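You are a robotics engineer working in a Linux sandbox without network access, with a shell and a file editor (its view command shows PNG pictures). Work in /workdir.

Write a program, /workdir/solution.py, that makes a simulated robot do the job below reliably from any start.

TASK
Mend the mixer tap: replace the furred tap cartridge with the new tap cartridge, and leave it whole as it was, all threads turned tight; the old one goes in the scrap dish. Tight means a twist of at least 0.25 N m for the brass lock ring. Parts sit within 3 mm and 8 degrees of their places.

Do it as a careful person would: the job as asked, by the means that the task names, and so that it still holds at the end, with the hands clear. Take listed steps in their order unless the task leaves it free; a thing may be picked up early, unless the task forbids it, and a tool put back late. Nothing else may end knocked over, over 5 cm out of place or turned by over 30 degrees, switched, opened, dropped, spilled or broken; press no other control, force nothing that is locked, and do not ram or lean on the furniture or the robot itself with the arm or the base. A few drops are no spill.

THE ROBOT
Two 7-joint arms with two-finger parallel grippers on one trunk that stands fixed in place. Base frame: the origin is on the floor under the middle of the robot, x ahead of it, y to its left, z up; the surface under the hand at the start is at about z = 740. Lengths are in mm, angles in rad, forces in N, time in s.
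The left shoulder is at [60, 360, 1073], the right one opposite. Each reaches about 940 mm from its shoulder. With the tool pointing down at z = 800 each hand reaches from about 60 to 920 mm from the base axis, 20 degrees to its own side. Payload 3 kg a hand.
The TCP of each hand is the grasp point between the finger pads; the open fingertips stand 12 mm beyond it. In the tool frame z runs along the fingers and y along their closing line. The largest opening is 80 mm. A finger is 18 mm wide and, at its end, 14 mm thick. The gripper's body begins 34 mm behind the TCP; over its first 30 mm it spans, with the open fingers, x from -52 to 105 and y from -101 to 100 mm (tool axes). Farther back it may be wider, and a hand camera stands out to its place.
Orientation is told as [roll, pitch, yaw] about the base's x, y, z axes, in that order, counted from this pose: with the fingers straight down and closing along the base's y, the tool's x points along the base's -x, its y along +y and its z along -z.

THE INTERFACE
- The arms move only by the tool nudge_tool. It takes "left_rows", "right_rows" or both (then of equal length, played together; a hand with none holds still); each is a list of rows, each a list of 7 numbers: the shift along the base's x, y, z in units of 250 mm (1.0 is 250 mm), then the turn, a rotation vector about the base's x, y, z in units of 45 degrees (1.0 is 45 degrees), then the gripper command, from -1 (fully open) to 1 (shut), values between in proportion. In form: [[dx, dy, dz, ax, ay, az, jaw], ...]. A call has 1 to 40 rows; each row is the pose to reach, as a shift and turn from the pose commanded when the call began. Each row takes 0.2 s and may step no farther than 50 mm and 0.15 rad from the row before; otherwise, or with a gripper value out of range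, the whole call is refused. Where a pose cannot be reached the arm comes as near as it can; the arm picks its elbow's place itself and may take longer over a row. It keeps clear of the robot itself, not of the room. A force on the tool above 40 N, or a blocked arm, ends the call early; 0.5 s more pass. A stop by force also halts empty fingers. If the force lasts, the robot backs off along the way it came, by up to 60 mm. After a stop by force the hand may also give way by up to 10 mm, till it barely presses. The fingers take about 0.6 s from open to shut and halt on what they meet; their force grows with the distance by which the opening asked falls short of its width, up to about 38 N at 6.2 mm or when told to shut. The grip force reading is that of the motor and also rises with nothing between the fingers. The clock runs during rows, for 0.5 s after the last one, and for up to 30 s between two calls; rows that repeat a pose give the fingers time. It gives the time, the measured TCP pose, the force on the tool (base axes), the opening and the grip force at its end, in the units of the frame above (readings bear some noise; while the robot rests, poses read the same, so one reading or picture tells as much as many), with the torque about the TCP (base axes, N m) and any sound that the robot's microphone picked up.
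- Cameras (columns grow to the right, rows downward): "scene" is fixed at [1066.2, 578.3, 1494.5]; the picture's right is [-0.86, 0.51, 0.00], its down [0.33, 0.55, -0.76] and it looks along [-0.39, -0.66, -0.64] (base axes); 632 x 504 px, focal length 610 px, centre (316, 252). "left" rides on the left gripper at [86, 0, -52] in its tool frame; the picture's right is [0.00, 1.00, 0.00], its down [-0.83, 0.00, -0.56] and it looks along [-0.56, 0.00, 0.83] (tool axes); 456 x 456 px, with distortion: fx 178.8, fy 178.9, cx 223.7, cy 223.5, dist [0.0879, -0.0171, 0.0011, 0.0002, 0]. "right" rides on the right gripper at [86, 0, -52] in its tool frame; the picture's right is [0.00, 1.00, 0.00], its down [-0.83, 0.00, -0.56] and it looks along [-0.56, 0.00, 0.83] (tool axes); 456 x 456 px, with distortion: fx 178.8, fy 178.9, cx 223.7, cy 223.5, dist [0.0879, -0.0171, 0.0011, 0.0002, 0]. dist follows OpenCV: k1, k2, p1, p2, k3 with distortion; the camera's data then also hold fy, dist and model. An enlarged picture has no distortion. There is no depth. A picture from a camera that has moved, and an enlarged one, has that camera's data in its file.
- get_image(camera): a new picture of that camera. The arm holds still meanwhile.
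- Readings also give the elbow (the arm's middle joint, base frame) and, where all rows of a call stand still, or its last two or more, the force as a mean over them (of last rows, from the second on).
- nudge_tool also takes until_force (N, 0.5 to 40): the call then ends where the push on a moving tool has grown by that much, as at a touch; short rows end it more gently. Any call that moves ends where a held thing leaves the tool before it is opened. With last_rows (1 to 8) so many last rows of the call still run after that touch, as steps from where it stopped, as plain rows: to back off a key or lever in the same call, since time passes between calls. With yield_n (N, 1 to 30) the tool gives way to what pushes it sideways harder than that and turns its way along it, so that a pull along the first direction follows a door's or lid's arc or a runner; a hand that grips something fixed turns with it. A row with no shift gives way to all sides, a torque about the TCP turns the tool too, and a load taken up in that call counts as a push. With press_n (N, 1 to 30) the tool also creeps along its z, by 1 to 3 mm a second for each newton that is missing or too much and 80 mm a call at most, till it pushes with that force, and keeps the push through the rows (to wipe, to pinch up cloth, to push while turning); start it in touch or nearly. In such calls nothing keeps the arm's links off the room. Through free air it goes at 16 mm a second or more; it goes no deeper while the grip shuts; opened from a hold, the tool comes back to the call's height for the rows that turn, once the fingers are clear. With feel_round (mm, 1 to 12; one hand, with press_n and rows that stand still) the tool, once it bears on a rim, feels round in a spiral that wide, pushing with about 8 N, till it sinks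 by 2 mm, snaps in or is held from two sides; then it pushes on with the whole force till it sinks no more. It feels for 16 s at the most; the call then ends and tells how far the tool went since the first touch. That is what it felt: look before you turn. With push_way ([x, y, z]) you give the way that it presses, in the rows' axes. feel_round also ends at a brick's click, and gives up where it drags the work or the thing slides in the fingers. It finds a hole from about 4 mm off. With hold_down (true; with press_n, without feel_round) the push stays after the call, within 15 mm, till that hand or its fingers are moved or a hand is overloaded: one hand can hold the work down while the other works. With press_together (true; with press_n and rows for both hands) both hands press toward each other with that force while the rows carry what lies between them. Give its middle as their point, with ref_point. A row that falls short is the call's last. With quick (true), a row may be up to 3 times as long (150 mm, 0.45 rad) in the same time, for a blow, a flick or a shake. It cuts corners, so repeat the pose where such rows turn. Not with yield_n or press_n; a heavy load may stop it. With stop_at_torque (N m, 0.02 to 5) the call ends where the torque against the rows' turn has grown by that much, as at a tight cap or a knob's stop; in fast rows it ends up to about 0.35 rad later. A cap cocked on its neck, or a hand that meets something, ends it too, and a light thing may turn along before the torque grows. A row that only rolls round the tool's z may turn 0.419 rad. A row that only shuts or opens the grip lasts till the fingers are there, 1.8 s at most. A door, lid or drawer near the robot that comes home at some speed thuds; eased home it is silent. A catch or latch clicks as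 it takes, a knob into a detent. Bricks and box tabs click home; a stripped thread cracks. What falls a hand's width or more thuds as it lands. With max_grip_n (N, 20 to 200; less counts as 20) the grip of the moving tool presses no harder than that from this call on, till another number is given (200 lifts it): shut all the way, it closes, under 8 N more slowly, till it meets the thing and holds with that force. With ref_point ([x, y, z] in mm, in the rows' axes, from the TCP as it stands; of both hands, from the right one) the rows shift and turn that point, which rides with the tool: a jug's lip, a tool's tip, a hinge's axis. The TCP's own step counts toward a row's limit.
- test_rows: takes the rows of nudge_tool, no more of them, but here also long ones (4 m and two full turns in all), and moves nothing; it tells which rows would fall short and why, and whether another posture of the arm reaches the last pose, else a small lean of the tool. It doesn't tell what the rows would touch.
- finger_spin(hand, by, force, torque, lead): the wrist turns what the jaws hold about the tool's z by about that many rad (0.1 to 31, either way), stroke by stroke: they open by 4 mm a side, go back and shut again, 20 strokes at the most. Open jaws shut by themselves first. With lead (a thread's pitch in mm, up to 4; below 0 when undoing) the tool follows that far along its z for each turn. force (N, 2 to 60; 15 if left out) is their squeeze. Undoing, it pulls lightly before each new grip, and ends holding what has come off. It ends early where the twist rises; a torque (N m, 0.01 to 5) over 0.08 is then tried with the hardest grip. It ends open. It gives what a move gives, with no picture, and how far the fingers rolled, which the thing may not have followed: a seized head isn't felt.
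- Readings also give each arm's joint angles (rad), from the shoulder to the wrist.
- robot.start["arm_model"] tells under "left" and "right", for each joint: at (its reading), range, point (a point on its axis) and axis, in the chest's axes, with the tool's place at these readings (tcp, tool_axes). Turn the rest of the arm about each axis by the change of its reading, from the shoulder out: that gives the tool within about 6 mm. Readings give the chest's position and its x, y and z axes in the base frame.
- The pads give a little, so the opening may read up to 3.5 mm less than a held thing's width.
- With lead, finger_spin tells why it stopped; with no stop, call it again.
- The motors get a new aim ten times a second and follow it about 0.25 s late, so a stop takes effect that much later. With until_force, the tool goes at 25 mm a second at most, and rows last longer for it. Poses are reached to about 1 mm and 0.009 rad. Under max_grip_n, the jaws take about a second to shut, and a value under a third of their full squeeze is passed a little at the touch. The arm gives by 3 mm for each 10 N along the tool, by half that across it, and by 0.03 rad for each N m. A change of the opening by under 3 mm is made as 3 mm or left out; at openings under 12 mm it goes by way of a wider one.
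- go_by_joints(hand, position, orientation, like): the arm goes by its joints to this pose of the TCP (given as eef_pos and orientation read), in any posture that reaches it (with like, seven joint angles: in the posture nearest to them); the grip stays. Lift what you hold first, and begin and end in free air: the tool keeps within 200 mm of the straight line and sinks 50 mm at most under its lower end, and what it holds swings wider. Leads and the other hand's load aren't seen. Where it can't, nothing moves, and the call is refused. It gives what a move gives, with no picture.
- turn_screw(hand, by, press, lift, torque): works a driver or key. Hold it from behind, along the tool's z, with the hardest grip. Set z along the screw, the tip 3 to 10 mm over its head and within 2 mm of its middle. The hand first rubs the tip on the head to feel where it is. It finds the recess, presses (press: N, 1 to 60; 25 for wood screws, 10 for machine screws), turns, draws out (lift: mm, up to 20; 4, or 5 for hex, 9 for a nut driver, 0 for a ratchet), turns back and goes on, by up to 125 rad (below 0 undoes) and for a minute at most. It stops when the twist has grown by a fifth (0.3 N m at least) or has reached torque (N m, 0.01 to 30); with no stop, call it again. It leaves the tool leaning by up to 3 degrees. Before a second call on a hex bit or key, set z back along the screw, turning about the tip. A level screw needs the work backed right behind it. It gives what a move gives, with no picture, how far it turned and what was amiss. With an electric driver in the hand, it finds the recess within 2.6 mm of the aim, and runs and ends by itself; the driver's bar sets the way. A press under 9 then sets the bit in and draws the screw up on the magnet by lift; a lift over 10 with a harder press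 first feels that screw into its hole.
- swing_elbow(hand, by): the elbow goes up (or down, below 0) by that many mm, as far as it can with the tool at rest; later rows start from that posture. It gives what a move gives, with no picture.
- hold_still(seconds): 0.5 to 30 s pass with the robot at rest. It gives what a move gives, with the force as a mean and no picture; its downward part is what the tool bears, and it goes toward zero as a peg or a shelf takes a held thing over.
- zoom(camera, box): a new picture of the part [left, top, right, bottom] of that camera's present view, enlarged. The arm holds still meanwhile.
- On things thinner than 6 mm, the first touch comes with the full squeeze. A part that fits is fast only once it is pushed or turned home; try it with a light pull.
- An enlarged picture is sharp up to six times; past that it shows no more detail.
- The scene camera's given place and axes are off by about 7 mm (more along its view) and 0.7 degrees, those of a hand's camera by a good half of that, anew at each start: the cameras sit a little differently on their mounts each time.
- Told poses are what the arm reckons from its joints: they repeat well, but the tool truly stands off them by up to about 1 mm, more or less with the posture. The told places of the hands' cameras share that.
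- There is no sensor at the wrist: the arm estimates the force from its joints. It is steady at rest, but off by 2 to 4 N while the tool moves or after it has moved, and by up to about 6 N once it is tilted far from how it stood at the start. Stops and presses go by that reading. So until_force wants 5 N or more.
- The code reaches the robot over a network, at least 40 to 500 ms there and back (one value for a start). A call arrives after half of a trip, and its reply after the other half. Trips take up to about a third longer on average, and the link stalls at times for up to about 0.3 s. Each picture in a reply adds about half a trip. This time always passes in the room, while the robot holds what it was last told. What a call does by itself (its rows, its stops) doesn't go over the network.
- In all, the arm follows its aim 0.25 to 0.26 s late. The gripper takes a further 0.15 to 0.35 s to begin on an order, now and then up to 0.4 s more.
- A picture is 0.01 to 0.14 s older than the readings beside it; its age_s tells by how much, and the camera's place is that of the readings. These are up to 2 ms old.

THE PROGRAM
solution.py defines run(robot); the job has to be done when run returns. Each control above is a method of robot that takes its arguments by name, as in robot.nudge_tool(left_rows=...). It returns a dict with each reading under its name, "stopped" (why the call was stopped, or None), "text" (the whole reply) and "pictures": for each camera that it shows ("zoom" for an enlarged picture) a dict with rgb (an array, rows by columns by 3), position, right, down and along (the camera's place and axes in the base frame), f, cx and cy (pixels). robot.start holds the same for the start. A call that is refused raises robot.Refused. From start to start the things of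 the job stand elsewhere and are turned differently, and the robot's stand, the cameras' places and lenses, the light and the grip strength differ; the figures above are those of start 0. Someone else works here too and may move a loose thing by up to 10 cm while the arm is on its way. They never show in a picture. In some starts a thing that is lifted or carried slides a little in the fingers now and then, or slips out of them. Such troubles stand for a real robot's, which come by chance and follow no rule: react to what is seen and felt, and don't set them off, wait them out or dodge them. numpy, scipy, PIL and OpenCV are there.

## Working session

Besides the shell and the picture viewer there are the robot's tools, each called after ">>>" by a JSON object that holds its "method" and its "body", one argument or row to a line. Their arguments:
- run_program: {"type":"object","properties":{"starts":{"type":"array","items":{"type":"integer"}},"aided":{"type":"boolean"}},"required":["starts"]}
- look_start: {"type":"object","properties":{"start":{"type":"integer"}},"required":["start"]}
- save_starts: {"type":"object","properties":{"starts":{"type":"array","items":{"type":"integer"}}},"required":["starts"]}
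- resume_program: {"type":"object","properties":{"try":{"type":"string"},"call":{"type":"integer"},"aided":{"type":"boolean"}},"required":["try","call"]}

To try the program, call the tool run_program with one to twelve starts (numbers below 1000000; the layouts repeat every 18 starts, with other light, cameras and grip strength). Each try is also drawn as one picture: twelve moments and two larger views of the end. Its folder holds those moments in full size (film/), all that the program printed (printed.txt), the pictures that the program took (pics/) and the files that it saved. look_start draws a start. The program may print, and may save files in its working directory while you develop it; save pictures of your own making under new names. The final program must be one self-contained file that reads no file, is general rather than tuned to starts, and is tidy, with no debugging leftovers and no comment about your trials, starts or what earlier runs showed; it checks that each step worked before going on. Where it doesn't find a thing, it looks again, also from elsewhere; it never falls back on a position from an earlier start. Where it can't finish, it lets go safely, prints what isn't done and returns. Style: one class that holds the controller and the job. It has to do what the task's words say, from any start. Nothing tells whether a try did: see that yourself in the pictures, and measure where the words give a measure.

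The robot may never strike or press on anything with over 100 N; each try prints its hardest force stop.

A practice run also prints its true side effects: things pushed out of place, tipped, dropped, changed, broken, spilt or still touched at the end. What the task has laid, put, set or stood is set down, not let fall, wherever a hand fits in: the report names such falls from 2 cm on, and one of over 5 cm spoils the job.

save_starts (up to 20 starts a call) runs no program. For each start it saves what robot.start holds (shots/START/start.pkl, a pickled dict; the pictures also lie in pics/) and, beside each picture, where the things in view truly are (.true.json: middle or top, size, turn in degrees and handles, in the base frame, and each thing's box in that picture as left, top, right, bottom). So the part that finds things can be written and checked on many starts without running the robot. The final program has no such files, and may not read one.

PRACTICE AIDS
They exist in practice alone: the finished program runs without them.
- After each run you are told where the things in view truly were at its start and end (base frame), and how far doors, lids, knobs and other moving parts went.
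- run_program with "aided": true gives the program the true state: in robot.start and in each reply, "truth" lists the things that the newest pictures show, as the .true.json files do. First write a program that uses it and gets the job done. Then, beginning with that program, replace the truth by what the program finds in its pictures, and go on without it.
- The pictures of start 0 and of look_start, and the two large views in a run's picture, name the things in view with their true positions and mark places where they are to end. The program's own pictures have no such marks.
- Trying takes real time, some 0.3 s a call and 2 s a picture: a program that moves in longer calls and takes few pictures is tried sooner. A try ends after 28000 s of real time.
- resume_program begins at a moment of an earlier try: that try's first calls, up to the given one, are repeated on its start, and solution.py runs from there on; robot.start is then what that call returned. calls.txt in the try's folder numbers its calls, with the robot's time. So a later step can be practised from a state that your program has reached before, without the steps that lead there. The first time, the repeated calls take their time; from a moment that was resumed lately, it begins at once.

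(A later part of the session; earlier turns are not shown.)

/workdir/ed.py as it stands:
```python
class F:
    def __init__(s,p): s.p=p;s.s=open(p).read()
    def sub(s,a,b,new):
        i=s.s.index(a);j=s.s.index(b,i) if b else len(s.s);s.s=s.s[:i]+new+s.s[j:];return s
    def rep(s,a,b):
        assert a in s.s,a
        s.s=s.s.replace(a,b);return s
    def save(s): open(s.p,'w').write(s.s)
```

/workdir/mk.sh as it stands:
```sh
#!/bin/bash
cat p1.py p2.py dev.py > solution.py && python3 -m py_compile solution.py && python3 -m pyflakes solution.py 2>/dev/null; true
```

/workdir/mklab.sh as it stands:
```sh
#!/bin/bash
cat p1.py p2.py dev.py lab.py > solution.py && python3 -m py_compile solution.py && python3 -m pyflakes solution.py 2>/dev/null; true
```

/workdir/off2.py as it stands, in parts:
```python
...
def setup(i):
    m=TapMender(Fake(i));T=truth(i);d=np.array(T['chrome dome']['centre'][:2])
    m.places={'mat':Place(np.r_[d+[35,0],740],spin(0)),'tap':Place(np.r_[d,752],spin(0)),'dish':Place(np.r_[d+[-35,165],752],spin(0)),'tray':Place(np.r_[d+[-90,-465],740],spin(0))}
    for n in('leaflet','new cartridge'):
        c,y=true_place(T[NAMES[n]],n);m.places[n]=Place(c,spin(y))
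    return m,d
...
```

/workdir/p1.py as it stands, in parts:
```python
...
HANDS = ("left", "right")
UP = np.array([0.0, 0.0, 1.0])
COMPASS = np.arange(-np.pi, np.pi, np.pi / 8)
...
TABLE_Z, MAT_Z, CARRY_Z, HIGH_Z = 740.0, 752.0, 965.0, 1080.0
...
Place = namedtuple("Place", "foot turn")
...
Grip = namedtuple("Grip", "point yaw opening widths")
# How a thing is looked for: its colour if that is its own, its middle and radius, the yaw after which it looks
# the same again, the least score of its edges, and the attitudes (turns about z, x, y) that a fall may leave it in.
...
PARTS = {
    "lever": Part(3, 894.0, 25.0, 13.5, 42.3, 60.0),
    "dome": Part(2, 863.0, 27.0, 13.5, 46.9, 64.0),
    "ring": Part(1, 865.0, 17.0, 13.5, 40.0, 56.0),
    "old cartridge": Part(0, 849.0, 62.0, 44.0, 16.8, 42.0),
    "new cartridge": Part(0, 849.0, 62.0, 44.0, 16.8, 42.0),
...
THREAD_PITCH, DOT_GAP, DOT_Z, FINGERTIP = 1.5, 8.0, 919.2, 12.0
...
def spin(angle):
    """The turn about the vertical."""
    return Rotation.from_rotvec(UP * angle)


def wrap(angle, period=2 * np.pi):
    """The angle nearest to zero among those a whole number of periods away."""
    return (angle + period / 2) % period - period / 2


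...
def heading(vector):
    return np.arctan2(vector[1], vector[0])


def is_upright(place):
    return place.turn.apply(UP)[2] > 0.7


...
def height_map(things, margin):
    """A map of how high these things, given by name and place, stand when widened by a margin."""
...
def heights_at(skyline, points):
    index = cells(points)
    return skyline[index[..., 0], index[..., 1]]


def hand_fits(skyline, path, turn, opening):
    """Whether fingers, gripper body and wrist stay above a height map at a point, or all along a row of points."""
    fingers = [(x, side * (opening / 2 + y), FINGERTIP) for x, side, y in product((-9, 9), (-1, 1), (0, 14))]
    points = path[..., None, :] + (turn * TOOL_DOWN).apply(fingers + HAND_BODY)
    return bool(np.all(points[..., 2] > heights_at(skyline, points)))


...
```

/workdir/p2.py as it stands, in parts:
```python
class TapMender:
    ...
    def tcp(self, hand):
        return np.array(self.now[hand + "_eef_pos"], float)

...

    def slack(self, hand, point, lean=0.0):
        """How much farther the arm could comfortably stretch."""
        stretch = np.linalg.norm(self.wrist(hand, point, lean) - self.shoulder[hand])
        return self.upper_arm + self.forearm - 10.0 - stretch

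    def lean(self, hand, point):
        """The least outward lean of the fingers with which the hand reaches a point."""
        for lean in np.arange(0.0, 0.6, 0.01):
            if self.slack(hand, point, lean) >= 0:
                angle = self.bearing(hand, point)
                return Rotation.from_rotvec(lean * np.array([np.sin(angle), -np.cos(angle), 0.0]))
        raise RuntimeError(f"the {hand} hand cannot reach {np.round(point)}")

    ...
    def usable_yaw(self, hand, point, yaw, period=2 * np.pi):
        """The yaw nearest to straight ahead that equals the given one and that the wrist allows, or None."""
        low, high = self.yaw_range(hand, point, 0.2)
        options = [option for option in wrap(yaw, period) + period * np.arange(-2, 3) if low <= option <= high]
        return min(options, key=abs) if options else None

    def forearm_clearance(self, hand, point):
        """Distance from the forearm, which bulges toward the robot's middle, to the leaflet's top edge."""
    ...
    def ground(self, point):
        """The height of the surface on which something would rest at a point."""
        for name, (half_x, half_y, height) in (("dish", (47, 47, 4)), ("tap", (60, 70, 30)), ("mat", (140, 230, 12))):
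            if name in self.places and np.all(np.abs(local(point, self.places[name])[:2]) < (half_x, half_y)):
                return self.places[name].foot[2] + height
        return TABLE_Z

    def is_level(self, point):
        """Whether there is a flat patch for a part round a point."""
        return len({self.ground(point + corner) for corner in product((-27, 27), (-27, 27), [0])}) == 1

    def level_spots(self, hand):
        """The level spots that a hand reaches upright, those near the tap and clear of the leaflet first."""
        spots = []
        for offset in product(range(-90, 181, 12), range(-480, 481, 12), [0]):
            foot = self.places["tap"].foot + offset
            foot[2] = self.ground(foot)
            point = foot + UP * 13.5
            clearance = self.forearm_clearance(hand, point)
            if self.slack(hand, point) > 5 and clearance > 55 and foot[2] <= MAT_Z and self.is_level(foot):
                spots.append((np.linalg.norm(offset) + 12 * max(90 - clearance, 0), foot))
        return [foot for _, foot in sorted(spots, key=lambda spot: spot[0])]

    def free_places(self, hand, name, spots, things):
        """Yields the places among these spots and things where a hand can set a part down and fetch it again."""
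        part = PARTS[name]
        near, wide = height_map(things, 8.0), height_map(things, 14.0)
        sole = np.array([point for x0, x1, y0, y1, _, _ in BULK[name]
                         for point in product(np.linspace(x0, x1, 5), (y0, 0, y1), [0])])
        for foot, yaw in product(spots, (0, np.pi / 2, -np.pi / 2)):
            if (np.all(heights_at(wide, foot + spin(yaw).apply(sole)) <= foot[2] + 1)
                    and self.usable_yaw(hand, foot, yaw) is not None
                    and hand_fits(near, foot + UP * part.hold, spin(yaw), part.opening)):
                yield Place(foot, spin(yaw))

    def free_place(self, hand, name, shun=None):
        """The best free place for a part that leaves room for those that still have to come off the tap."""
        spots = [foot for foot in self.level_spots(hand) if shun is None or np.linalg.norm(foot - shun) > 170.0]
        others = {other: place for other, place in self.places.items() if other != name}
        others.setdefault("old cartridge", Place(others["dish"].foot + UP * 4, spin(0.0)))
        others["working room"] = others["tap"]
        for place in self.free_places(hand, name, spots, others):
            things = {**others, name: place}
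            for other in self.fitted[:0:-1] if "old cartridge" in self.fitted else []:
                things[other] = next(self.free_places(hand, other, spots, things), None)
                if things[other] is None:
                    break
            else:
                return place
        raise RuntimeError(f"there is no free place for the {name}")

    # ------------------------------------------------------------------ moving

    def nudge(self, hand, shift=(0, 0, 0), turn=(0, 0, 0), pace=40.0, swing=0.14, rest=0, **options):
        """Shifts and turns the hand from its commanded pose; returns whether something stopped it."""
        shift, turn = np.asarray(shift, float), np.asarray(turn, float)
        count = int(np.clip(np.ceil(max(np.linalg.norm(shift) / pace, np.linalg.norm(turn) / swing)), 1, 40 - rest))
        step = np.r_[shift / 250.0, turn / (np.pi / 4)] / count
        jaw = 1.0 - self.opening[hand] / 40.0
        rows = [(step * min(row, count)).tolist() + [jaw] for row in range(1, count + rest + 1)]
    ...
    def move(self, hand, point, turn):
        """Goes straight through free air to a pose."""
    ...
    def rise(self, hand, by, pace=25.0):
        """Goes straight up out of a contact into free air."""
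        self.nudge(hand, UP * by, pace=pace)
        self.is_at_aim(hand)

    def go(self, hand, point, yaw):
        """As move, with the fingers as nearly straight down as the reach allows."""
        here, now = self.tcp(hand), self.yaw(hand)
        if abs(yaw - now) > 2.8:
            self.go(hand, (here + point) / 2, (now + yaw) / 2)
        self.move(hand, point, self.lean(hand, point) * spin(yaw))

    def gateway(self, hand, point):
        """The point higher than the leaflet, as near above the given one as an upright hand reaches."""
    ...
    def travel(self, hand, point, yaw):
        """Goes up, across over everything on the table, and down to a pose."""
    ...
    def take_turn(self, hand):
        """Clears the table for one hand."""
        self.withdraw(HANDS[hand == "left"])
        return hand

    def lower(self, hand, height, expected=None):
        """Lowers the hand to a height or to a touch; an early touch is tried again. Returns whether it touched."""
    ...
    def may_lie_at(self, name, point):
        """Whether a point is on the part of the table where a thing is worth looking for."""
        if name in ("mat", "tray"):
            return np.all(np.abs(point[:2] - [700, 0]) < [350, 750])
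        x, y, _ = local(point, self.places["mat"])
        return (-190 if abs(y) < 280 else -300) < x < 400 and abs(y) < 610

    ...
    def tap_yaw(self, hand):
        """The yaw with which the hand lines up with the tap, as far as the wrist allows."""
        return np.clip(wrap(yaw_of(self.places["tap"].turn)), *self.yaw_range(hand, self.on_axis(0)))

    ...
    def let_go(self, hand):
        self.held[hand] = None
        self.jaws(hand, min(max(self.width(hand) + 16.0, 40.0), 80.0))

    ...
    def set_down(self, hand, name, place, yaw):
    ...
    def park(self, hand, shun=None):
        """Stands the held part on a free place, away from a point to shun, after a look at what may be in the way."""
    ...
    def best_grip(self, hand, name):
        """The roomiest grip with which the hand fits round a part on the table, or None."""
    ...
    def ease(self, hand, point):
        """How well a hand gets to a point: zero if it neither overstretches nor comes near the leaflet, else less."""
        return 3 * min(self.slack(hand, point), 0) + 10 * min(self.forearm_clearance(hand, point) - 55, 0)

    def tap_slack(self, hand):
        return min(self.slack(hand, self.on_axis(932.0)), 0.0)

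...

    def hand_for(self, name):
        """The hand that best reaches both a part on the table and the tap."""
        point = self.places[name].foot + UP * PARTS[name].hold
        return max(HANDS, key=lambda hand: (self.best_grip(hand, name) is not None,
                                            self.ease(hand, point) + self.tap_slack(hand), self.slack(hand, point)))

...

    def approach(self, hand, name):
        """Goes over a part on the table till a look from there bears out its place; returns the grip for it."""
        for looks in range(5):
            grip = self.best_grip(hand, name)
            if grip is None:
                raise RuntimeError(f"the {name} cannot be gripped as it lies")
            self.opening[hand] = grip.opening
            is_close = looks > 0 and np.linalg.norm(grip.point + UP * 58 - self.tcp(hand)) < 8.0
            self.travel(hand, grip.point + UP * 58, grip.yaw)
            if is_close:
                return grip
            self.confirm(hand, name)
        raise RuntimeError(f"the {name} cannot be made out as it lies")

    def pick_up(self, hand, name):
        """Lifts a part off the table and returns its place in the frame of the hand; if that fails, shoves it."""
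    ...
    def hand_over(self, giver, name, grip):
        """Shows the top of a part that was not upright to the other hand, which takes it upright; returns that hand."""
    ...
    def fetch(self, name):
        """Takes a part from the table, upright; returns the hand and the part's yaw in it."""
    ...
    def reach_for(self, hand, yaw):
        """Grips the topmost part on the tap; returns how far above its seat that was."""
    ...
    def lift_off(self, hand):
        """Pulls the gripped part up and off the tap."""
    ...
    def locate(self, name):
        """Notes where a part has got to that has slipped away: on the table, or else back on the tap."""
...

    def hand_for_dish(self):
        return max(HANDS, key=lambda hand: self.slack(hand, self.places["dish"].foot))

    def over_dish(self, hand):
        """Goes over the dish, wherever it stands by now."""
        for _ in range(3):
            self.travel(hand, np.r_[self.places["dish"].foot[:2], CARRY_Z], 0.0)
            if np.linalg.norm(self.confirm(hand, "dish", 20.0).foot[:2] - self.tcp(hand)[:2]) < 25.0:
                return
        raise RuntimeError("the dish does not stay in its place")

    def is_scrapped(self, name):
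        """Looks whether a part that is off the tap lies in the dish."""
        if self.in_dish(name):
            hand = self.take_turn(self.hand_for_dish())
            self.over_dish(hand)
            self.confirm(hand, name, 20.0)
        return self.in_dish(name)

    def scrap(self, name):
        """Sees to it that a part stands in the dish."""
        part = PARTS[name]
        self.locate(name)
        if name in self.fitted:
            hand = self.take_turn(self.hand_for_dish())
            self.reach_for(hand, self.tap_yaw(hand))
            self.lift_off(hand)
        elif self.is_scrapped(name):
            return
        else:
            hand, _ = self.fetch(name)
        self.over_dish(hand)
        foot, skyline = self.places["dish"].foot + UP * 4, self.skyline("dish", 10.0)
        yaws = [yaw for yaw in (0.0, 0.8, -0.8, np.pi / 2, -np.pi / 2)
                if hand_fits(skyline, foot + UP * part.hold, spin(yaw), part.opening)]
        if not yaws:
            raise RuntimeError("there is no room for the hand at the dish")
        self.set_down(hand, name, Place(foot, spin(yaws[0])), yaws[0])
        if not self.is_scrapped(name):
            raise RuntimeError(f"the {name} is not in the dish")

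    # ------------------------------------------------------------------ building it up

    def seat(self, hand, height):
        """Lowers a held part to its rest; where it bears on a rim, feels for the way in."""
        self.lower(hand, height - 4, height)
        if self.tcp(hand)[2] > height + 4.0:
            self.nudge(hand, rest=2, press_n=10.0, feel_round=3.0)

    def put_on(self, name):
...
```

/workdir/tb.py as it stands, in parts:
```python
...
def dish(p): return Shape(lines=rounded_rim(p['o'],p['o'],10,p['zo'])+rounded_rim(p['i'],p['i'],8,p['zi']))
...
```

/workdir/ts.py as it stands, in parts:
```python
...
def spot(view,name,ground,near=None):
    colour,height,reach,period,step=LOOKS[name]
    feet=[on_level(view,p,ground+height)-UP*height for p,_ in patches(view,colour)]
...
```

```bash
cd /workdir && cp p1.py p1_v5.py && cp p2.py p2_v5.py && cat > e40.py <<'EOF'
from ed import F
f=F('p1.py')
f.rep('''# How a thing is looked for:''','''# How the shut fingertips push a part: where the TCP starts, how it moves, and the hand's yaw and tilt.
Push = namedtuple("Push", "merit hand start stroke yaw tilt")
# How a thing is looked for:''')
f.rep('''def wrap(angle,''','''def tilted(yaw, tilt):
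    """The attitude of a hand that leans toward its camera's side."""
    return spin(yaw) * Rotation.from_euler("y", -tilt)


def wrap(angle,''')
f.save()
f=F('p2.py')
f.sub('    def level_spots(self, hand):','    def free_places(','''    def level_spots(self, hand, leeway):
        """The level spots that a hand reaches upright, those near the tap and clear of the leaflet first."""
        spots = []
        for offset in product(range(-90, 181, 12), range(-480, 481, 12), [0]):
            foot = self.places["tap"].foot + offset
            foot[2] = self.ground(foot)
            slack, clearance = self.slack(hand, foot + UP * 13.5), self.forearm_clearance(hand, foot + UP * 13.5)
            if slack > 5 - 2 * leeway and clearance > 55 - leeway and foot[2] <= MAT_Z and self.is_level(foot):
                spots.append((np.linalg.norm(offset) + 12 * max(90 - clearance, 0), foot))
        return [foot for _, foot in sorted(spots, key=lambda spot: spot[0])]

''')
f.sub('    def free_place(self, hand, name, shun=None):','    # ------------------------------------------------------------------ moving','''    def leaves_room(self, hand, spots, things):
        """Whether there are free places among these things for the parts that still have to come off the tap."""
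        for name in self.fitted[:0:-1] if "old cartridge" in self.fitted else []:
            things = {**things, name: next(self.free_places(hand, name, spots, things), None)}
            if things[name] is None:
                return False
        return True

    def free_place(self, hand, name, shun=None):
        """The best free place for a part; one a little out of easy reach only if there is no other."""
        others = {other: place for other, place in self.places.items() if other != name}
        others.setdefault("old cartridge", Place(others["dish"].foot + UP * 4, spin(0.0)))
        others["working room"] = others["tap"]
        for leeway in (0.0, 10.0):
            spots = [foot for foot in self.level_spots(hand, leeway)
                     if shun is None or np.linalg.norm(foot - shun) > 170.0]
            if name == "old cartridge":
                spots.sort(key=lambda foot: -self.ease(self.hand_for_dish(), foot))
            for place in self.free_places(hand, name, spots, others):
                if self.leaves_room(hand, spots, {**others, name: place}):
                    return place
        raise RuntimeError(f"there is no free place for the {name}")

''')
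f.sub('    def hand_for(self, name):','    def approach(','''    def hand_for_dish(self):
        return max(HANDS, key=lambda hand: self.slack(hand, self.places["dish"].foot))

    def hand_for(self, name):
        """The hand that best reaches both a part on the table and the place where it belongs."""
        def merit(hand):
            onward = self.ease(hand, self.places["dish"].foot) if name == "old cartridge" else self.tap_slack(hand)
            return self.best_grip(hand, name) is not None, self.ease(hand, point) + onward, self.slack(hand, point)

        point = self.places[name].foot + UP * PARTS[name].hold
        return max(HANDS, key=merit)

    def strokes(self, middle, headings, lengths, back, height):
        """Yields the straight strokes that bring a part into the open, as (merit, start, stroke).

        The fingertips start so far back from the part's middle, at a height over the surface that it rests on."""
        near, wide, floor = height_map(self.places, 2.0), height_map(self.places, 36.0), self.ground(middle)
        for angle, length, aside in product(headings, lengths, (0, 6, -6, 12, -12)):
            start, front, goal = middle + spin(angle).apply([[x, aside, 0] for x in (-back, 15, length)])
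            start[2] = max(floor + height, self.ground(start) + 4) + FINGERTIP
            stroke = spin(angle).apply([length + max(back - 30, 0), 0, 0])
            if (start[2] <= floor + height + FINGERTIP + 12 and self.is_level(goal)
                    and heights_at(wide, goal) <= self.ground(goal) + 1 and self.may_lie_at("ring", goal + stroke)
                    and heights_at(near, np.linspace(front, goal, 12)).max() <= floor + 1):
                yield -abs(length - 50) - 8 * abs(aside), start, stroke

    def best_push(self, strokes):
        """The best way to make one of these strokes, with a tilted hand if an upright one does not fit, or None."""
        skyline, pushes = height_map(self.places, 2.0), []
        for merit, start, stroke in strokes:
            path = np.linspace(start, start + stroke, 12)
            for tilt in (0.0, 0.45):
                yaws = [yaw for yaw in COMPASS if hand_fits(skyline, path, tilted(yaw, tilt), 0.0)]
                if yaws:
                    break
            for hand, yaw in product(HANDS, yaws):
                yaw = self.usable_yaw(hand, start, yaw)
                if yaw is not None:
                    ends = path[[0, -1]] + (tilted(yaw, tilt).apply(UP) - UP) * self.wrist_length
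                    cost = 100 * abs(wrap(yaw - heading(stroke), np.pi / 2)) + 10 * abs(yaw) + 300 * tilt
                    ease = min(self.ease(hand, end) for end in ends)
                    pushes.append(Push(merit + ease - cost, hand, start, stroke, yaw, tilt))
        return max(pushes, key=lambda push: push.merit, default=None)

    def pushes(self, middle, axis):
        """The ways to move a part: over its axis if it stands like a wheel, from the side, or by its top."""
        kinds = [] if axis is None else [([heading(way)], (45, 75), 40.0, 33.0) for way in (axis, -axis)]
        kinds += [(COMPASS, (15, 25, 45, 75, 110, 145), back, height) for back, height in ((48, 4), (-8, 13), (48, 26))]
        pushes = [self.best_push(self.strokes(middle, *kind)) for kind in kinds]
        return [push for push in pushes if push and push.merit > -500]

    def shove(self, name, middle, axis=None):
        """Moves a part that cannot be gripped, in another way each time, clearing a cartridge away if it has to."""
        pushes = self.pushes(middle, axis)
        self.shoves[name] += 1
        for other in ("old cartridge", "new cartridge"):
            if other in self.places and np.linalg.norm(self.middle(other) - middle) < 125.0:
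                if self.shoves[name] > 1 or not pushes:
                    self.park(self.fetch(other)[0], shun=middle)
                    return
        if not pushes:
            raise RuntimeError(f"the {name} lies where no hand can get at it")
        _, hand, start, stroke, yaw, tilt = pushes[(self.shoves[name] - 1) % len(pushes)]
        self.opening[self.take_turn(hand)] = 0.0
        self.travel(hand, np.r_[start[:2], CARRY_Z], yaw)
        turn = tilted(yaw, tilt) if tilt else self.lean(hand, start + UP * 50) * spin(yaw)
        self.move(hand, np.r_[start[:2], CARRY_Z], turn if tilt else self.aim[hand][1])
        self.move(hand, start + UP * 50, turn)
        if self.lower(hand, start[2]):
            self.nudge(hand, stroke, pace=4.0, press_n=8.0, push_way=[0, 0, -1])
        else:
            self.nudge(hand, stroke, pace=4.0, until_force=14.0)
        self.rise(hand, CARRY_Z - self.tcp(hand)[2])
        self.let_go(hand)

''')
f.rep('''    def hand_for_dish(self):
        return max(HANDS, key=lambda hand: self.slack(hand, self.places["dish"].foot))

    def over_dish''','''    def over_dish''')
f.sub('    def scrap(self, name):','    # ------------------------------------------------------------------ building it up','''    def take_for_dish(self, hand, name):
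        """Gets a part into a hand, upright or lying; returns where its middle is from the TCP."""
        if name in self.fitted:
            self.reach_for(self.take_turn(hand), self.tap_yaw(hand))
            self.lift_off(hand)
            return np.zeros(3)
        taker = self.take_turn(self.hand_for(name))
        grip = self.pick_up(taker, name)
        if taker == hand:
            return grip.foot + grip.turn.apply(UP * PARTS[name].height / 2)
        if is_upright(grip):
            raise RuntimeError(f"the {name} has to be set down for the other hand")
        self.hand_over(taker, name, grip)
        return np.zeros(3)

    def scrap(self, name):
        """Sees to it that a part is in the dish."""
        self.locate(name)
        if self.is_scrapped(name):
            return
        hand = self.hand_for_dish()
        middle = self.take_for_dish(hand, name) * [1, 1, 0]
        self.over_dish(hand)
        skyline = self.skyline("dish", 10.0)
        for yaw in (0.0, 0.8, -0.8, np.pi / 2, -np.pi / 2):
            foot = self.places["dish"].foot + UP * 4 - spin(yaw).apply(middle)
            if hand_fits(skyline, foot + UP * PARTS[name].hold, spin(yaw), PARTS[name].opening):
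                self.set_down(hand, name, Place(foot, spin(yaw)), yaw)
                break
        else:
            raise RuntimeError("there is no room for the hand at the dish")
        if not self.is_scrapped(name):
            raise RuntimeError(f"the {name} is not in the dish")

''')
f.save()
EOF
python3 e40.py && ./mk.sh; cat off5.py; sed -n 1,60p off2.py; cat dev.py
```

```text
from off2 import *
for i in (2,):
    m,d=setup(i);del m.places['new cartridge']
    for o in [(-25,93),(11,97),(-54,-237),(2,-95),(-70,-95),(-82,0),(85,40),(-9,-52),(40,50),(-48,247),(-53,145),(-7,177)]:
        t=time.time();p=np.r_[d+o,766.];row=[]
        for k in ((48.,4.),(-8.,13.),(48.,26.)):
            b=max(m.pushes(p,COMPASS,*k),key=lambda x:x[0],default=None)
            row.append(f"{b[0]:.0f} {b[1][0]} {b[3][:2].round().astype(int)} {b[4]:.1f}" if b else '-')
        print(i,o,' | '.join(row),round(time.time()-t,1))
"offline planner harness"
import pickle,sys,time
exec(open('p1.py').read()+open('p2.py').read()+open('dev.py').read())
from t1 import truth
class Fake:
    def __init__(s,i): s.start=pickle.load(open(f'shots/{i}/start.pkl','rb'))
def setup(i):
    m=TapMender(Fake(i));T=truth(i);d=np.array(T['chrome dome']['centre'][:2])
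    m.places={'mat':Place(np.r_[d+[35,0],740],spin(0)),'tap':Place(np.r_[d,752],spin(0)),'dish':Place(np.r_[d+[-35,165],752],spin(0)),'tray':Place(np.r_[d+[-90,-465],740],spin(0))}
    for n in('leaflet','new cartridge'):
        c,y=true_place(T[NAMES[n]],n);m.places[n]=Place(c,spin(y))
    return m,d
if __name__=='__main__':
  for i in range(18):
    m,d=setup(i);t=time.time();main='left' if m.slack('left',m.on_axis(932.))>=0 else 'right';out=[]
    for n in('lever','dome','ring'):
        m.fitted.remove(n)
        try: p=m.places[n]=m.free_place(main,n);out.append((n,(p.foot-np.r_[d,0]).round().astype(int).tolist(),round(yaw_of(p.turn),1),round(m.forearm_clearance(main,p.foot+UP*13.5)),round(m.grip_yaw(main,n,p),1)))
        except RuntimeError as e: out.append(str(e))
    p=m.places['new cartridge']
    try: y=m.grip_yaw('right','new cartridge',p);out.append(('cart',round(y,2),round(wrap(y-yaw_of(p.turn),np.pi),2)))
    except RuntimeError as e: out.append(str(e))
    print(i,main[0],str(out).replace('np.float64',''),round(time.time()-t,1))


import json, traceback, pickle
NAMES={'lever':'tap lever','dome':'chrome dome','ring':'brass lock ring','old cartridge':'furred tap cartridge','new cartridge':'new tap cartridge','dish':'scrap dish','tap':'mixer tap body','leaflet':'mixer tap leaflet','tray':'ironing tray'}
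class Proxy:
    def __init__(s,r):
        s.r=r;s.start=r.start;s.Refused=r.Refused;s.n=0;s.log=open('log.txt','w');s.truth={};s.fresh={};s.take(r.start);s.meta=[];s.last=r.start;s.drop=None
    def take(s,rep):
        t=rep.get('truth')
        if isinstance(t,dict): t=t['things']
        if t is not None and rep.get('pictures'): s.fresh={x['name']:x for x in t}
        for x in t or []: s.truth[x['name']]=x
        return t
    def __getattr__(s,name):
        def f(**kw):
            if name=='nudge_tool' and s.drop is not None:
                key='left_rows' if 'left_rows' in kw else 'right_rows';rows=kw[key];k=int(s.drop[0]*len(rows))
                rows=[r[:6]+[r[6] if i<k else 1-(s.drop[1]+14)/40] for i,r in enumerate(rows[:k+3])]
                r1=s.r.nudge_tool(**{key:rows});s.n+=1
                if DROPS: print('DROP',s.drop[2],s.n,end=' | ')
                print(s.n,'DROP',s.drop,file=s.log)
                kw={key:[[0,0,0,0,0,0,1]]};rep=dict(s.r.nudge_tool(**kw));rep['stopped']='left the tool';s.drop=None
            else: rep=getattr(s.r,name)(**kw)
            s.n+=1;t=s.take(rep)
            st='/'.join(fr.name for fr in traceback.extract_stack()[:-1] if fr.name not in('run','mend','<module>','nudge','picture','look','persist','<genexpr>') and 'solution' in fr.filename)
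            if name=='finger_spin':
                s.last=rep;print('spin',rep.get('fingers rolled'),rep['stopped'] is not None,end=' | ')
            if name=='nudge_tool':
                s.last=rep
                h='left' if 'left_rows' in kw else 'right';r=np.array(kw[h+'_rows'][-1])
                ex=[t[:170] for t in rep['text'].split('\n') if not t.startswith(('left_','right_','chest','time','right joints','left joints'))]
                print(s.n,rep['time'],st,h[0],len(kw[h+'_rows']),(r[:3]*250).round(1).tolist(),round(r[5]*np.pi/4,2),{k:v for k,v in kw.items() if 'rows' not in k} or '','->',rep[h+'_eef_pos'],rep[h+'_orientation'],'F',rep[h+'_ft_force'],'Tz',rep[h+'_torque'][2],'w',rep[h+'_gripper_width'],'g',rep[h+'_grip_force'],'el',rep[h+'_elbow'][2],ex or '',file=s.log,flush=True)
                for e in ex:
                    if 'leant' in e or 'thud' in e or 'crack' in e or 'left the' in e or 'knock' in e: print('!!',s.n,st,e[:70],end=' | ')
            else:
                print(s.n,st,name,kw,file=s.log,flush=True)
                if name in('zoom','get_image'):
                    s.meta.append(dict(n=s.n,st=st,kw=kw,tag=None,now={k:v for k,v in s.last.items() if k.startswith(('left_','right_'))},truth=t))
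                    if t: print('      ',[(x['name'][:7],x.get('centre',x.get('top')),x.get('yaw'),x.get('tilt')) for x in t if x['name'] in NAMES.values()],file=s.log,flush=True)
            return rep
        return f
def true_place(t,name):
    c=np.array(t['centre'],float);c[2]=t['foot_top_z'][0];y=np.radians(t['yaw']-90)
    c-=spin(y).apply([{'lever':26.5,'tap':27.4,'leaflet':-96.5}.get(name,0),0,0])
    return c,y+(np.pi/2 if name=='tray' else 0)
SEED=0
DROPS={}
class Dev(TapMender):
    def nudge(s,hand,shift=(0,0,0),turn=(0,0,0),**kw):
        name=s.held[hand]
        if not hasattr(s,'rng'): s.rng=np.random.default_rng(int(s.robot.start['pictures']['scene']['rgb'].sum())+SEED);s.left=dict(DROPS)
        if name and name not in s.fitted and 'until_force' not in kw and np.linalg.norm(shift)>45 and s.left.get(name,0)>0 and s.rng.random()<(0.45 if 'old' in name else 0.25):
            s.left[name]-=1;s.robot.drop=(s.rng.random()*0.7,PARTS[name].width,name)
        return super().nudge(hand,shift,turn,**kw)
    def note(s,kind,hand,name,score,res,view):
        r=s.robot;t=r.fresh.get(NAMES.get(name)) or r.truth.get(NAMES.get(name));old='' if NAMES.get(name) in r.fresh else ' (old truth)'
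        m=r.meta[-1];m['tag']=kind+' '+name;m['fix']=s.mount_error[hand].tolist();m['score']=float(score);m['fitted']=list(s.fitted)
        line=f'{r.n} NOTE {kind} {name} {score:.2f} ';bad=False
        if kind=='height':
            res,tu=res;best=max(res);line+=f'lift {best[1]} turned {np.degrees(tu):.1f} '+' '.join(f'{f[0]*100:.0f}' for f in res)
            if t: line+=f" true {t['foot_top_z'][0]-PARTS[name].seat} {t['yaw']}{old}"
            bad=best[1]>1.6 or abs(tu)>0.05
        elif kind=='hand':
            line+=f'slide {res[0]:.1f} tilt {np.degrees(res[1]):.1f}'
            if t: line+=f" true {s.tcp(hand)[2]-(t['centre'][2]-t['size'][2]/2+PARTS[name].hold):.1f} tilt {t['tilt']}{old}"
            bad=abs(res[0])>2 or abs(res[1])>0.06
        else:
            m['place']=[res.foot.tolist(),res.turn.as_rotvec().tolist()]
            line+=f'{res.foot.round(1)} yaw {np.degrees(yaw_of(res.turn)):.1f} up {res.turn.apply(UP)[2]:.1f}'
            if t:
                c,y=true_place(t,name);e=(res.foot-c)[:2];ey=np.degrees(wrap(yaw_of(res.turn)-y,2*np.pi if name=='lever' else np.pi/2 if name=='dish' else np.pi)) if name not in('dome','ring') else 0
                line+=f' err {e.round(1)} {ey:.1f}{old}';bad=(abs(e).max()>(2.2 if kind in('top','calibrate') else 10) or abs(ey)>6) and (kind!='recognise' or score>LOOKS[name].score) and not t['tilt']>20
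            if kind=='calibrate': line+=f' fix {view[:3].round(1)}'
        print(line,file=r.log,flush=True)
        if bad: print(line[:150],end=' | ')
def run(robot):
    r=Proxy(robot);m=Dev(r)
    try: m.mend()
    except Exception as e:
        print('FAIL',repr(e),r.n);traceback.print_exc(file=r.log);r.log.flush();r.get_image(camera='scene')
    json.dump(r.meta,open('meta.json','w'))
    print('time',m.now['time'],'calls',r.n)
```

```bash
cd /workdir && cat > e41.py <<'EOF'
from ed import F
f=F('p2.py')
f.rep('''        turn = tilted(yaw, tilt) if tilt else self.lean(hand, start + UP * 50) * spin(yaw)
        self.move(hand, np.r_[start[:2], CARRY_Z], turn if tilt else self.aim[hand][1])
        self.move(hand, start + UP * 50, turn)
''','''        for height in (CARRY_Z - 20, start[2] + 50):
            self.go(hand, np.r_[start[:2], height], yaw, tilt)
''')
f.rep('''    def go(self, hand, point, yaw):
        """As move, with the fingers as nearly straight down as the reach allows."""''','''    def go(self, hand, point, yaw, tilt=0.0):
        """As move, with the fingers leaning no more than the tilt asks and the reach needs."""''')
f.rep('''        self.move(hand, point, self.lean(hand, point) * spin(yaw))

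    def gateway''','''        self.move(hand, point, self.lean(hand, point + self.sway(yaw, tilt)) * tilted(yaw, tilt))

    def gateway''')
f.rep('''    def slack(self, hand, point, lean=0.0):''','''    def sway(self, yaw, tilt):
        """How far the wrist moves when the hand tilts about its TCP."""
        return (tilted(yaw, tilt).apply(UP) - UP) * self.wrist_length

    def slack(self, hand, point, lean=0.0):''')
f.rep('''                if yaw is not None:
                    ends = path[[0, -1]] + (tilted(yaw, tilt).apply(UP) - UP) * self.wrist_length
                    cost = 100 * abs(wrap(yaw - heading(stroke), np.pi / 2)) + 10 * abs(yaw) + 300 * tilt
                    ease = min(self.ease(hand, end) for end in ends)
                    pushes.append(Push(merit + ease - cost, hand, start, stroke, yaw, tilt))
''','''                if yaw is not None:
                    ease = min(self.ease(hand, end + self.sway(yaw, tilt)) for end in path[[0, -1]])
                    cost = 100 * abs(wrap(yaw - heading(stroke), np.pi / 2)) + 10 * abs(yaw) + 300 * tilt
                    if ease > -200:
                        pushes.append(Push(merit + ease - cost, hand, start, stroke, yaw, tilt))
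''')
f.rep('''        pushes = [self.best_push(self.strokes(middle, *kind)) for kind in kinds]
        return [push for push in pushes if push and push.merit > -500]
''','''        return list(filter(None, (self.best_push(self.strokes(middle, *kind)) for kind in kinds)))
''')
f.save()
EOF
python3 e41.py && ./mk.sh; cat > off5.py <<'EOF'
from off2 import *
for i in (2,0):
    m,d=setup(i);del m.places['new cartridge'];print(i,d)
    for o in [(-25,93),(11,97),(-54,-237),(2,-95),(-70,-95),(-82,0),(85,40),(-9,-52),(40,50),(0,46),(-46,0),(-33,33),(35,-37),(55,36),(-48,247),(-53,145),(-7,177),(100,200)]:
        t=time.time();p=np.r_[d+o,766.];p[2]=m.ground(p)+14
        row=[f"{b.merit:.0f} {b.hand[0]} z{b.start[2]-m.ground(p)-12:.0f} {b.stroke[:2].round().astype(int)} y{b.yaw:.1f} t{b.tilt}" for b in m.pushes(p,None)]
        print(o,' | '.join(row),round(time.time()-t,1))
EOF
python3 off5.py
```

```text
2 [624.  40.]
(-25, 93) -111 l z13 [145   0] y-1.6 t0.0 | -289 l z26 [163   0] y-2.0 t0.45 0.6
(11, 97) -76 l z4 [128   0] y-1.6 t0.0 | -76 l z13 [110   0] y-1.6 t0.0 | -76 l z26 [128   0] y-1.6 t0.0 0.8
(-54, -237) -5 r z16 [  0 -63] y0.0 t0.0 | -17 r z13 [ 17 -42] y-1.2 t0.0 | -5 r z26 [  0 -63] y0.0 t0.0 1.5
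(2, -95) -76 r z4 [128   0] y1.6 t0.0 | -17 l z13 [-17 -42] y1.2 t0.0 | -76 r z26 [128   0] y1.6 t0.0 1.7
(-70, -95) -301 r z4 [ 24 -58] y3.1 t0.0 | -13 l z13 [ 32 -32] y0.8 t0.0 | -124 r z26 [ 24 -58] y3.1 t0.0 1.8
(-82, 0)  0.5
(85, 40) -252 l z13 [45  0] y-1.6 t0.45 1.0
(-9, -52) -307 r z4 [128   0] y1.6 t0.45 | -263 r z13 [-29 -69] y1.6 t0.45 | -307 r z26 [128   0] y1.6 t0.45 1.2
(40, 50) -272 l z4 [93  0] y-1.6 t0.45 | -272 l z13 [75  0] y-1.6 t0.45 | -272 l z26 [93  0] y-1.6 t0.45 0.9
(0, 46)  0.8
(-46, 0)  0.6
(-33, 33)  0.5
(35, -37)  1.4
(55, 36)  0.9
(-48, 247) -80 l z16 [-86  36] y-1.6 t0.0 | -5 l z13 [ 0 45] y0.0 t0.0 | -65 l z26 [-58  24] y1.2 t0.0 3.1
(-53, 145) -33 l z13 [18 18] y-0.8 t0.0 | -85 l z26 [16 40] y1.2 t0.0 0.8
(-7, 177) -29 l z13 [-23 -10] y0.4 t0.0 | -29 l z26 [-40 -16] y0.4 t0.0 0.6
(100, 200) -5 l z4 [-63   0] y0.0 t0.0 | -5 l z13 [-45   0] y0.0 t0.0 | -5 l z26 [-63   0] y0.0 t0.0 9.1
0 [774.  40.]
(-25, 93)  0.6
(11, 97) -128 l z26 [86 36] y-1.6 t0.0 0.9
(-54, -237) -5 r z16 [  0 -63] y0.0 t0.0 | -17 r z13 [ 17 -42] y-1.2 t0.0 | -5 r z26 [  0 -63] y0.0 t0.0 1.8
(2, -95) -278 r z4 [ 58 -24] y1.6 t0.0 | -51 r z13 [-17 -42] y1.2 t0.0 | -156 r z26 [ 58 -24] y1.6 t0.0 1.7
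(-70, -95) -101 r z13 [ 32 -32] y0.8 t0.0 | -225 r z34 [-13 -30] y1.6 t0.45 1.6
(-82, 0)  0.5
(85, 40)  1.1
(-9, -52) -263 r z13 [-29 -69] y1.6 t0.45 1.2
(40, 50) -311 l z13 [29 69] y-1.6 t0.45 1.0
(0, 46)  0.8
(-46, 0)  0.7
(-33, 33)  0.7
(35, -37)  1.2
(55, 36)  0.9
(-48, 247) -9 l z13 [17 42] y-0.4 t0.0 | -65 l z26 [-58  24] y1.2 t0.0 2.5
(-53, 145) -33 l z13 [18 18] y-0.8 t0.0 | -108 l z26 [16 40] y-3.5 t0.0 0.6
(-7, 177) -29 l z13 [-23 -10] y0.4 t0.0 | -29 l z26 [-40 -16] y0.4 t0.0 0.9
(100, 200)  9.6
```

```bash
cd /workdir && cat > e42.py <<'EOF'
from ed import F
f=F('p2.py')
f.rep('''        kinds += [(COMPASS, (15, 25, 45, 75, 110, 145), back, height) for back, height in ((48, 4), (-8, 13), (48, 26))]
''','''        kinds += [(COMPASS, (15, 25, 45, 75, 110, 145), *start) for start in ((48, 4), (-8, 13), (48, 26), (-18, 13))]
''')
f.rep('return 3 * min(self.slack(hand, point), 0)','return 2 * min(self.slack(hand, point), 0)')
f.save()
EOF
python3 e42.py && ./mk.sh; python3 off5.py | cut -c1-150
```

```text
2 [624.  40.]
(-25, 93) -111 l z13 [145   0] y-1.6 t0.0 | -289 l z26 [163   0] y-2.0 t0.45 | -111 l z13 [145   0] y-1.6 t0.0 0.6
(11, 97) -76 l z4 [128   0] y-1.6 t0.0 | -76 l z13 [110   0] y-1.6 t0.0 | -76 l z26 [128   0] y-1.6 t0.0 | -76 l z13 [110   0] y-1.6 t0.0 0.9
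(-54, -237) -5 r z16 [  0 -63] y0.0 t0.0 | -17 r z13 [ 17 -42] y-1.2 t0.0 | -5 r z26 [  0 -63] y0.0 t0.0 | -21 r z13 [  0 -45] y-1.6 t0.0 1.8
(2, -95) -76 r z4 [128   0] y1.6 t0.0 | -17 l z13 [-17 -42] y1.2 t0.0 | -76 r z26 [128   0] y1.6 t0.0 | -17 l z13 [-17 -42] y1.2 t0.0 2.3
(-70, -95) -301 r z4 [ 24 -58] y3.1 t0.0 | -13 l z13 [ 32 -32] y0.8 t0.0 | -124 r z26 [ 24 -58] y3.1 t0.0 | -9 l z13 [ 17 -42] y0.4 t0.0 2.0
(-82, 0)  0.7
(85, 40) -252 l z13 [45  0] y-1.6 t0.45 | -176 l z13 [ 0 75] y-1.6 t0.45 1.6
(-9, -52) -307 r z4 [128   0] y1.6 t0.45 | -263 r z13 [-29 -69] y1.6 t0.45 | -307 r z26 [128   0] y1.6 t0.45 | -172 r z13 [-29 -69] y1.2 t0.45 1.9
(40, 50) -272 l z4 [93  0] y-1.6 t0.45 | -272 l z13 [75  0] y-1.6 t0.45 | -272 l z26 [93  0] y-1.6 t0.45 | -180 l z13 [29 69] y-2.0 t0.45 1.2
(0, 46) -285 l z13 [ 55 134] y-1.6 t0.45 1.0
(-46, 0)  0.8
(-33, 33)  0.9
(35, -37)  1.6
(55, 36) -176 l z13 [ 0 75] y-1.6 t0.45 1.4
(-48, 247) -80 l z16 [-86  36] y-1.6 t0.0 | -5 l z13 [ 0 45] y0.0 t0.0 | -65 l z26 [-58  24] y1.2 t0.0 | -5 l z13 [ 0 45] y0.0 t0.0 5.0
(-53, 145) -33 l z13 [18 18] y-0.8 t0.0 | -85 l z26 [16 40] y1.2 t0.0 | -33 l z13 [18 18] y-0.8 t0.0 0.8
(-7, 177) -29 l z13 [-23 -10] y0.4 t0.0 | -29 l z26 [-40 -16] y0.4 t0.0 | -29 l z13 [-23 -10] y0.4 t0.0 0.9
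(100, 200) -5 l z4 [-63   0] y0.0 t0.0 | -5 l z13 [-45   0] y0.0 t0.0 | -5 l z26 [-63   0] y0.0 t0.0 | -5 l z13 [-45   0] y0.0 t0.0 11.6
0 [774.  40.]
(-25, 93)  0.7
(11, 97) -128 l z26 [86 36] y-1.6 t0.0 1.0
(-54, -237) -5 r z16 [  0 -63] y0.0 t0.0 | -17 r z13 [ 17 -42] y-1.2 t0.0 | -5 r z26 [  0 -63] y0.0 t0.0 | -21 r z13 [  0 -45] y-1.6 t0.0 2.1
(2, -95) -278 r z4 [ 58 -24] y1.6 t0.0 | -51 r z13 [-17 -42] y1.2 t0.0 | -156 r z26 [ 58 -24] y1.6 t0.0 | -17 r z13 [-17 -42] y1.2 t0.0 2.4
(-70, -95) -101 r z13 [ 32 -32] y0.8 t0.0 | -225 r z34 [-13 -30] y1.6 t0.45 | -61 r z13 [ 32 -32] y0.8 t0.0 1.9
(-82, 0)  0.6
(85, 40)  1.6
(-9, -52) -263 r z13 [-29 -69] y1.6 t0.45 | -172 r z13 [-29 -69] y1.2 t0.45 1.8
(40, 50) -311 l z13 [29 69] y-1.6 t0.45 | -262 l z13 [29 69] y-1.6 t0.45 1.3
(0, 46) -285 l z13 [ 55 134] y-1.6 t0.45 0.9
(-46, 0)  0.8
(-33, 33)  0.8
(35, -37)  1.8
(55, 36) -176 l z13 [ 0 75] y-1.6 t0.45 1.1
(-48, 247) -9 l z13 [17 42] y-0.4 t0.0 | -65 l z26 [-58  24] y1.2 t0.0 | -5 l z13 [ 0 45] y0.0 t0.0 3.5
(-53, 145) -33 l z13 [18 18] y-0.8 t0.0 | -108 l z26 [16 40] y-3.5 t0.0 | -33 l z13 [18 18] y-0.8 t0.0 0.8
(-7, 177) -29 l z13 [-23 -10] y0.4 t0.0 | -29 l z26 [-40 -16] y0.4 t0.0 | -29 l z13 [-23 -10] y0.4 t0.0 0.9
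(100, 200)  11.2
```

```bash
cd /workdir && ./mklab.sh
```

```text
(no output)
```

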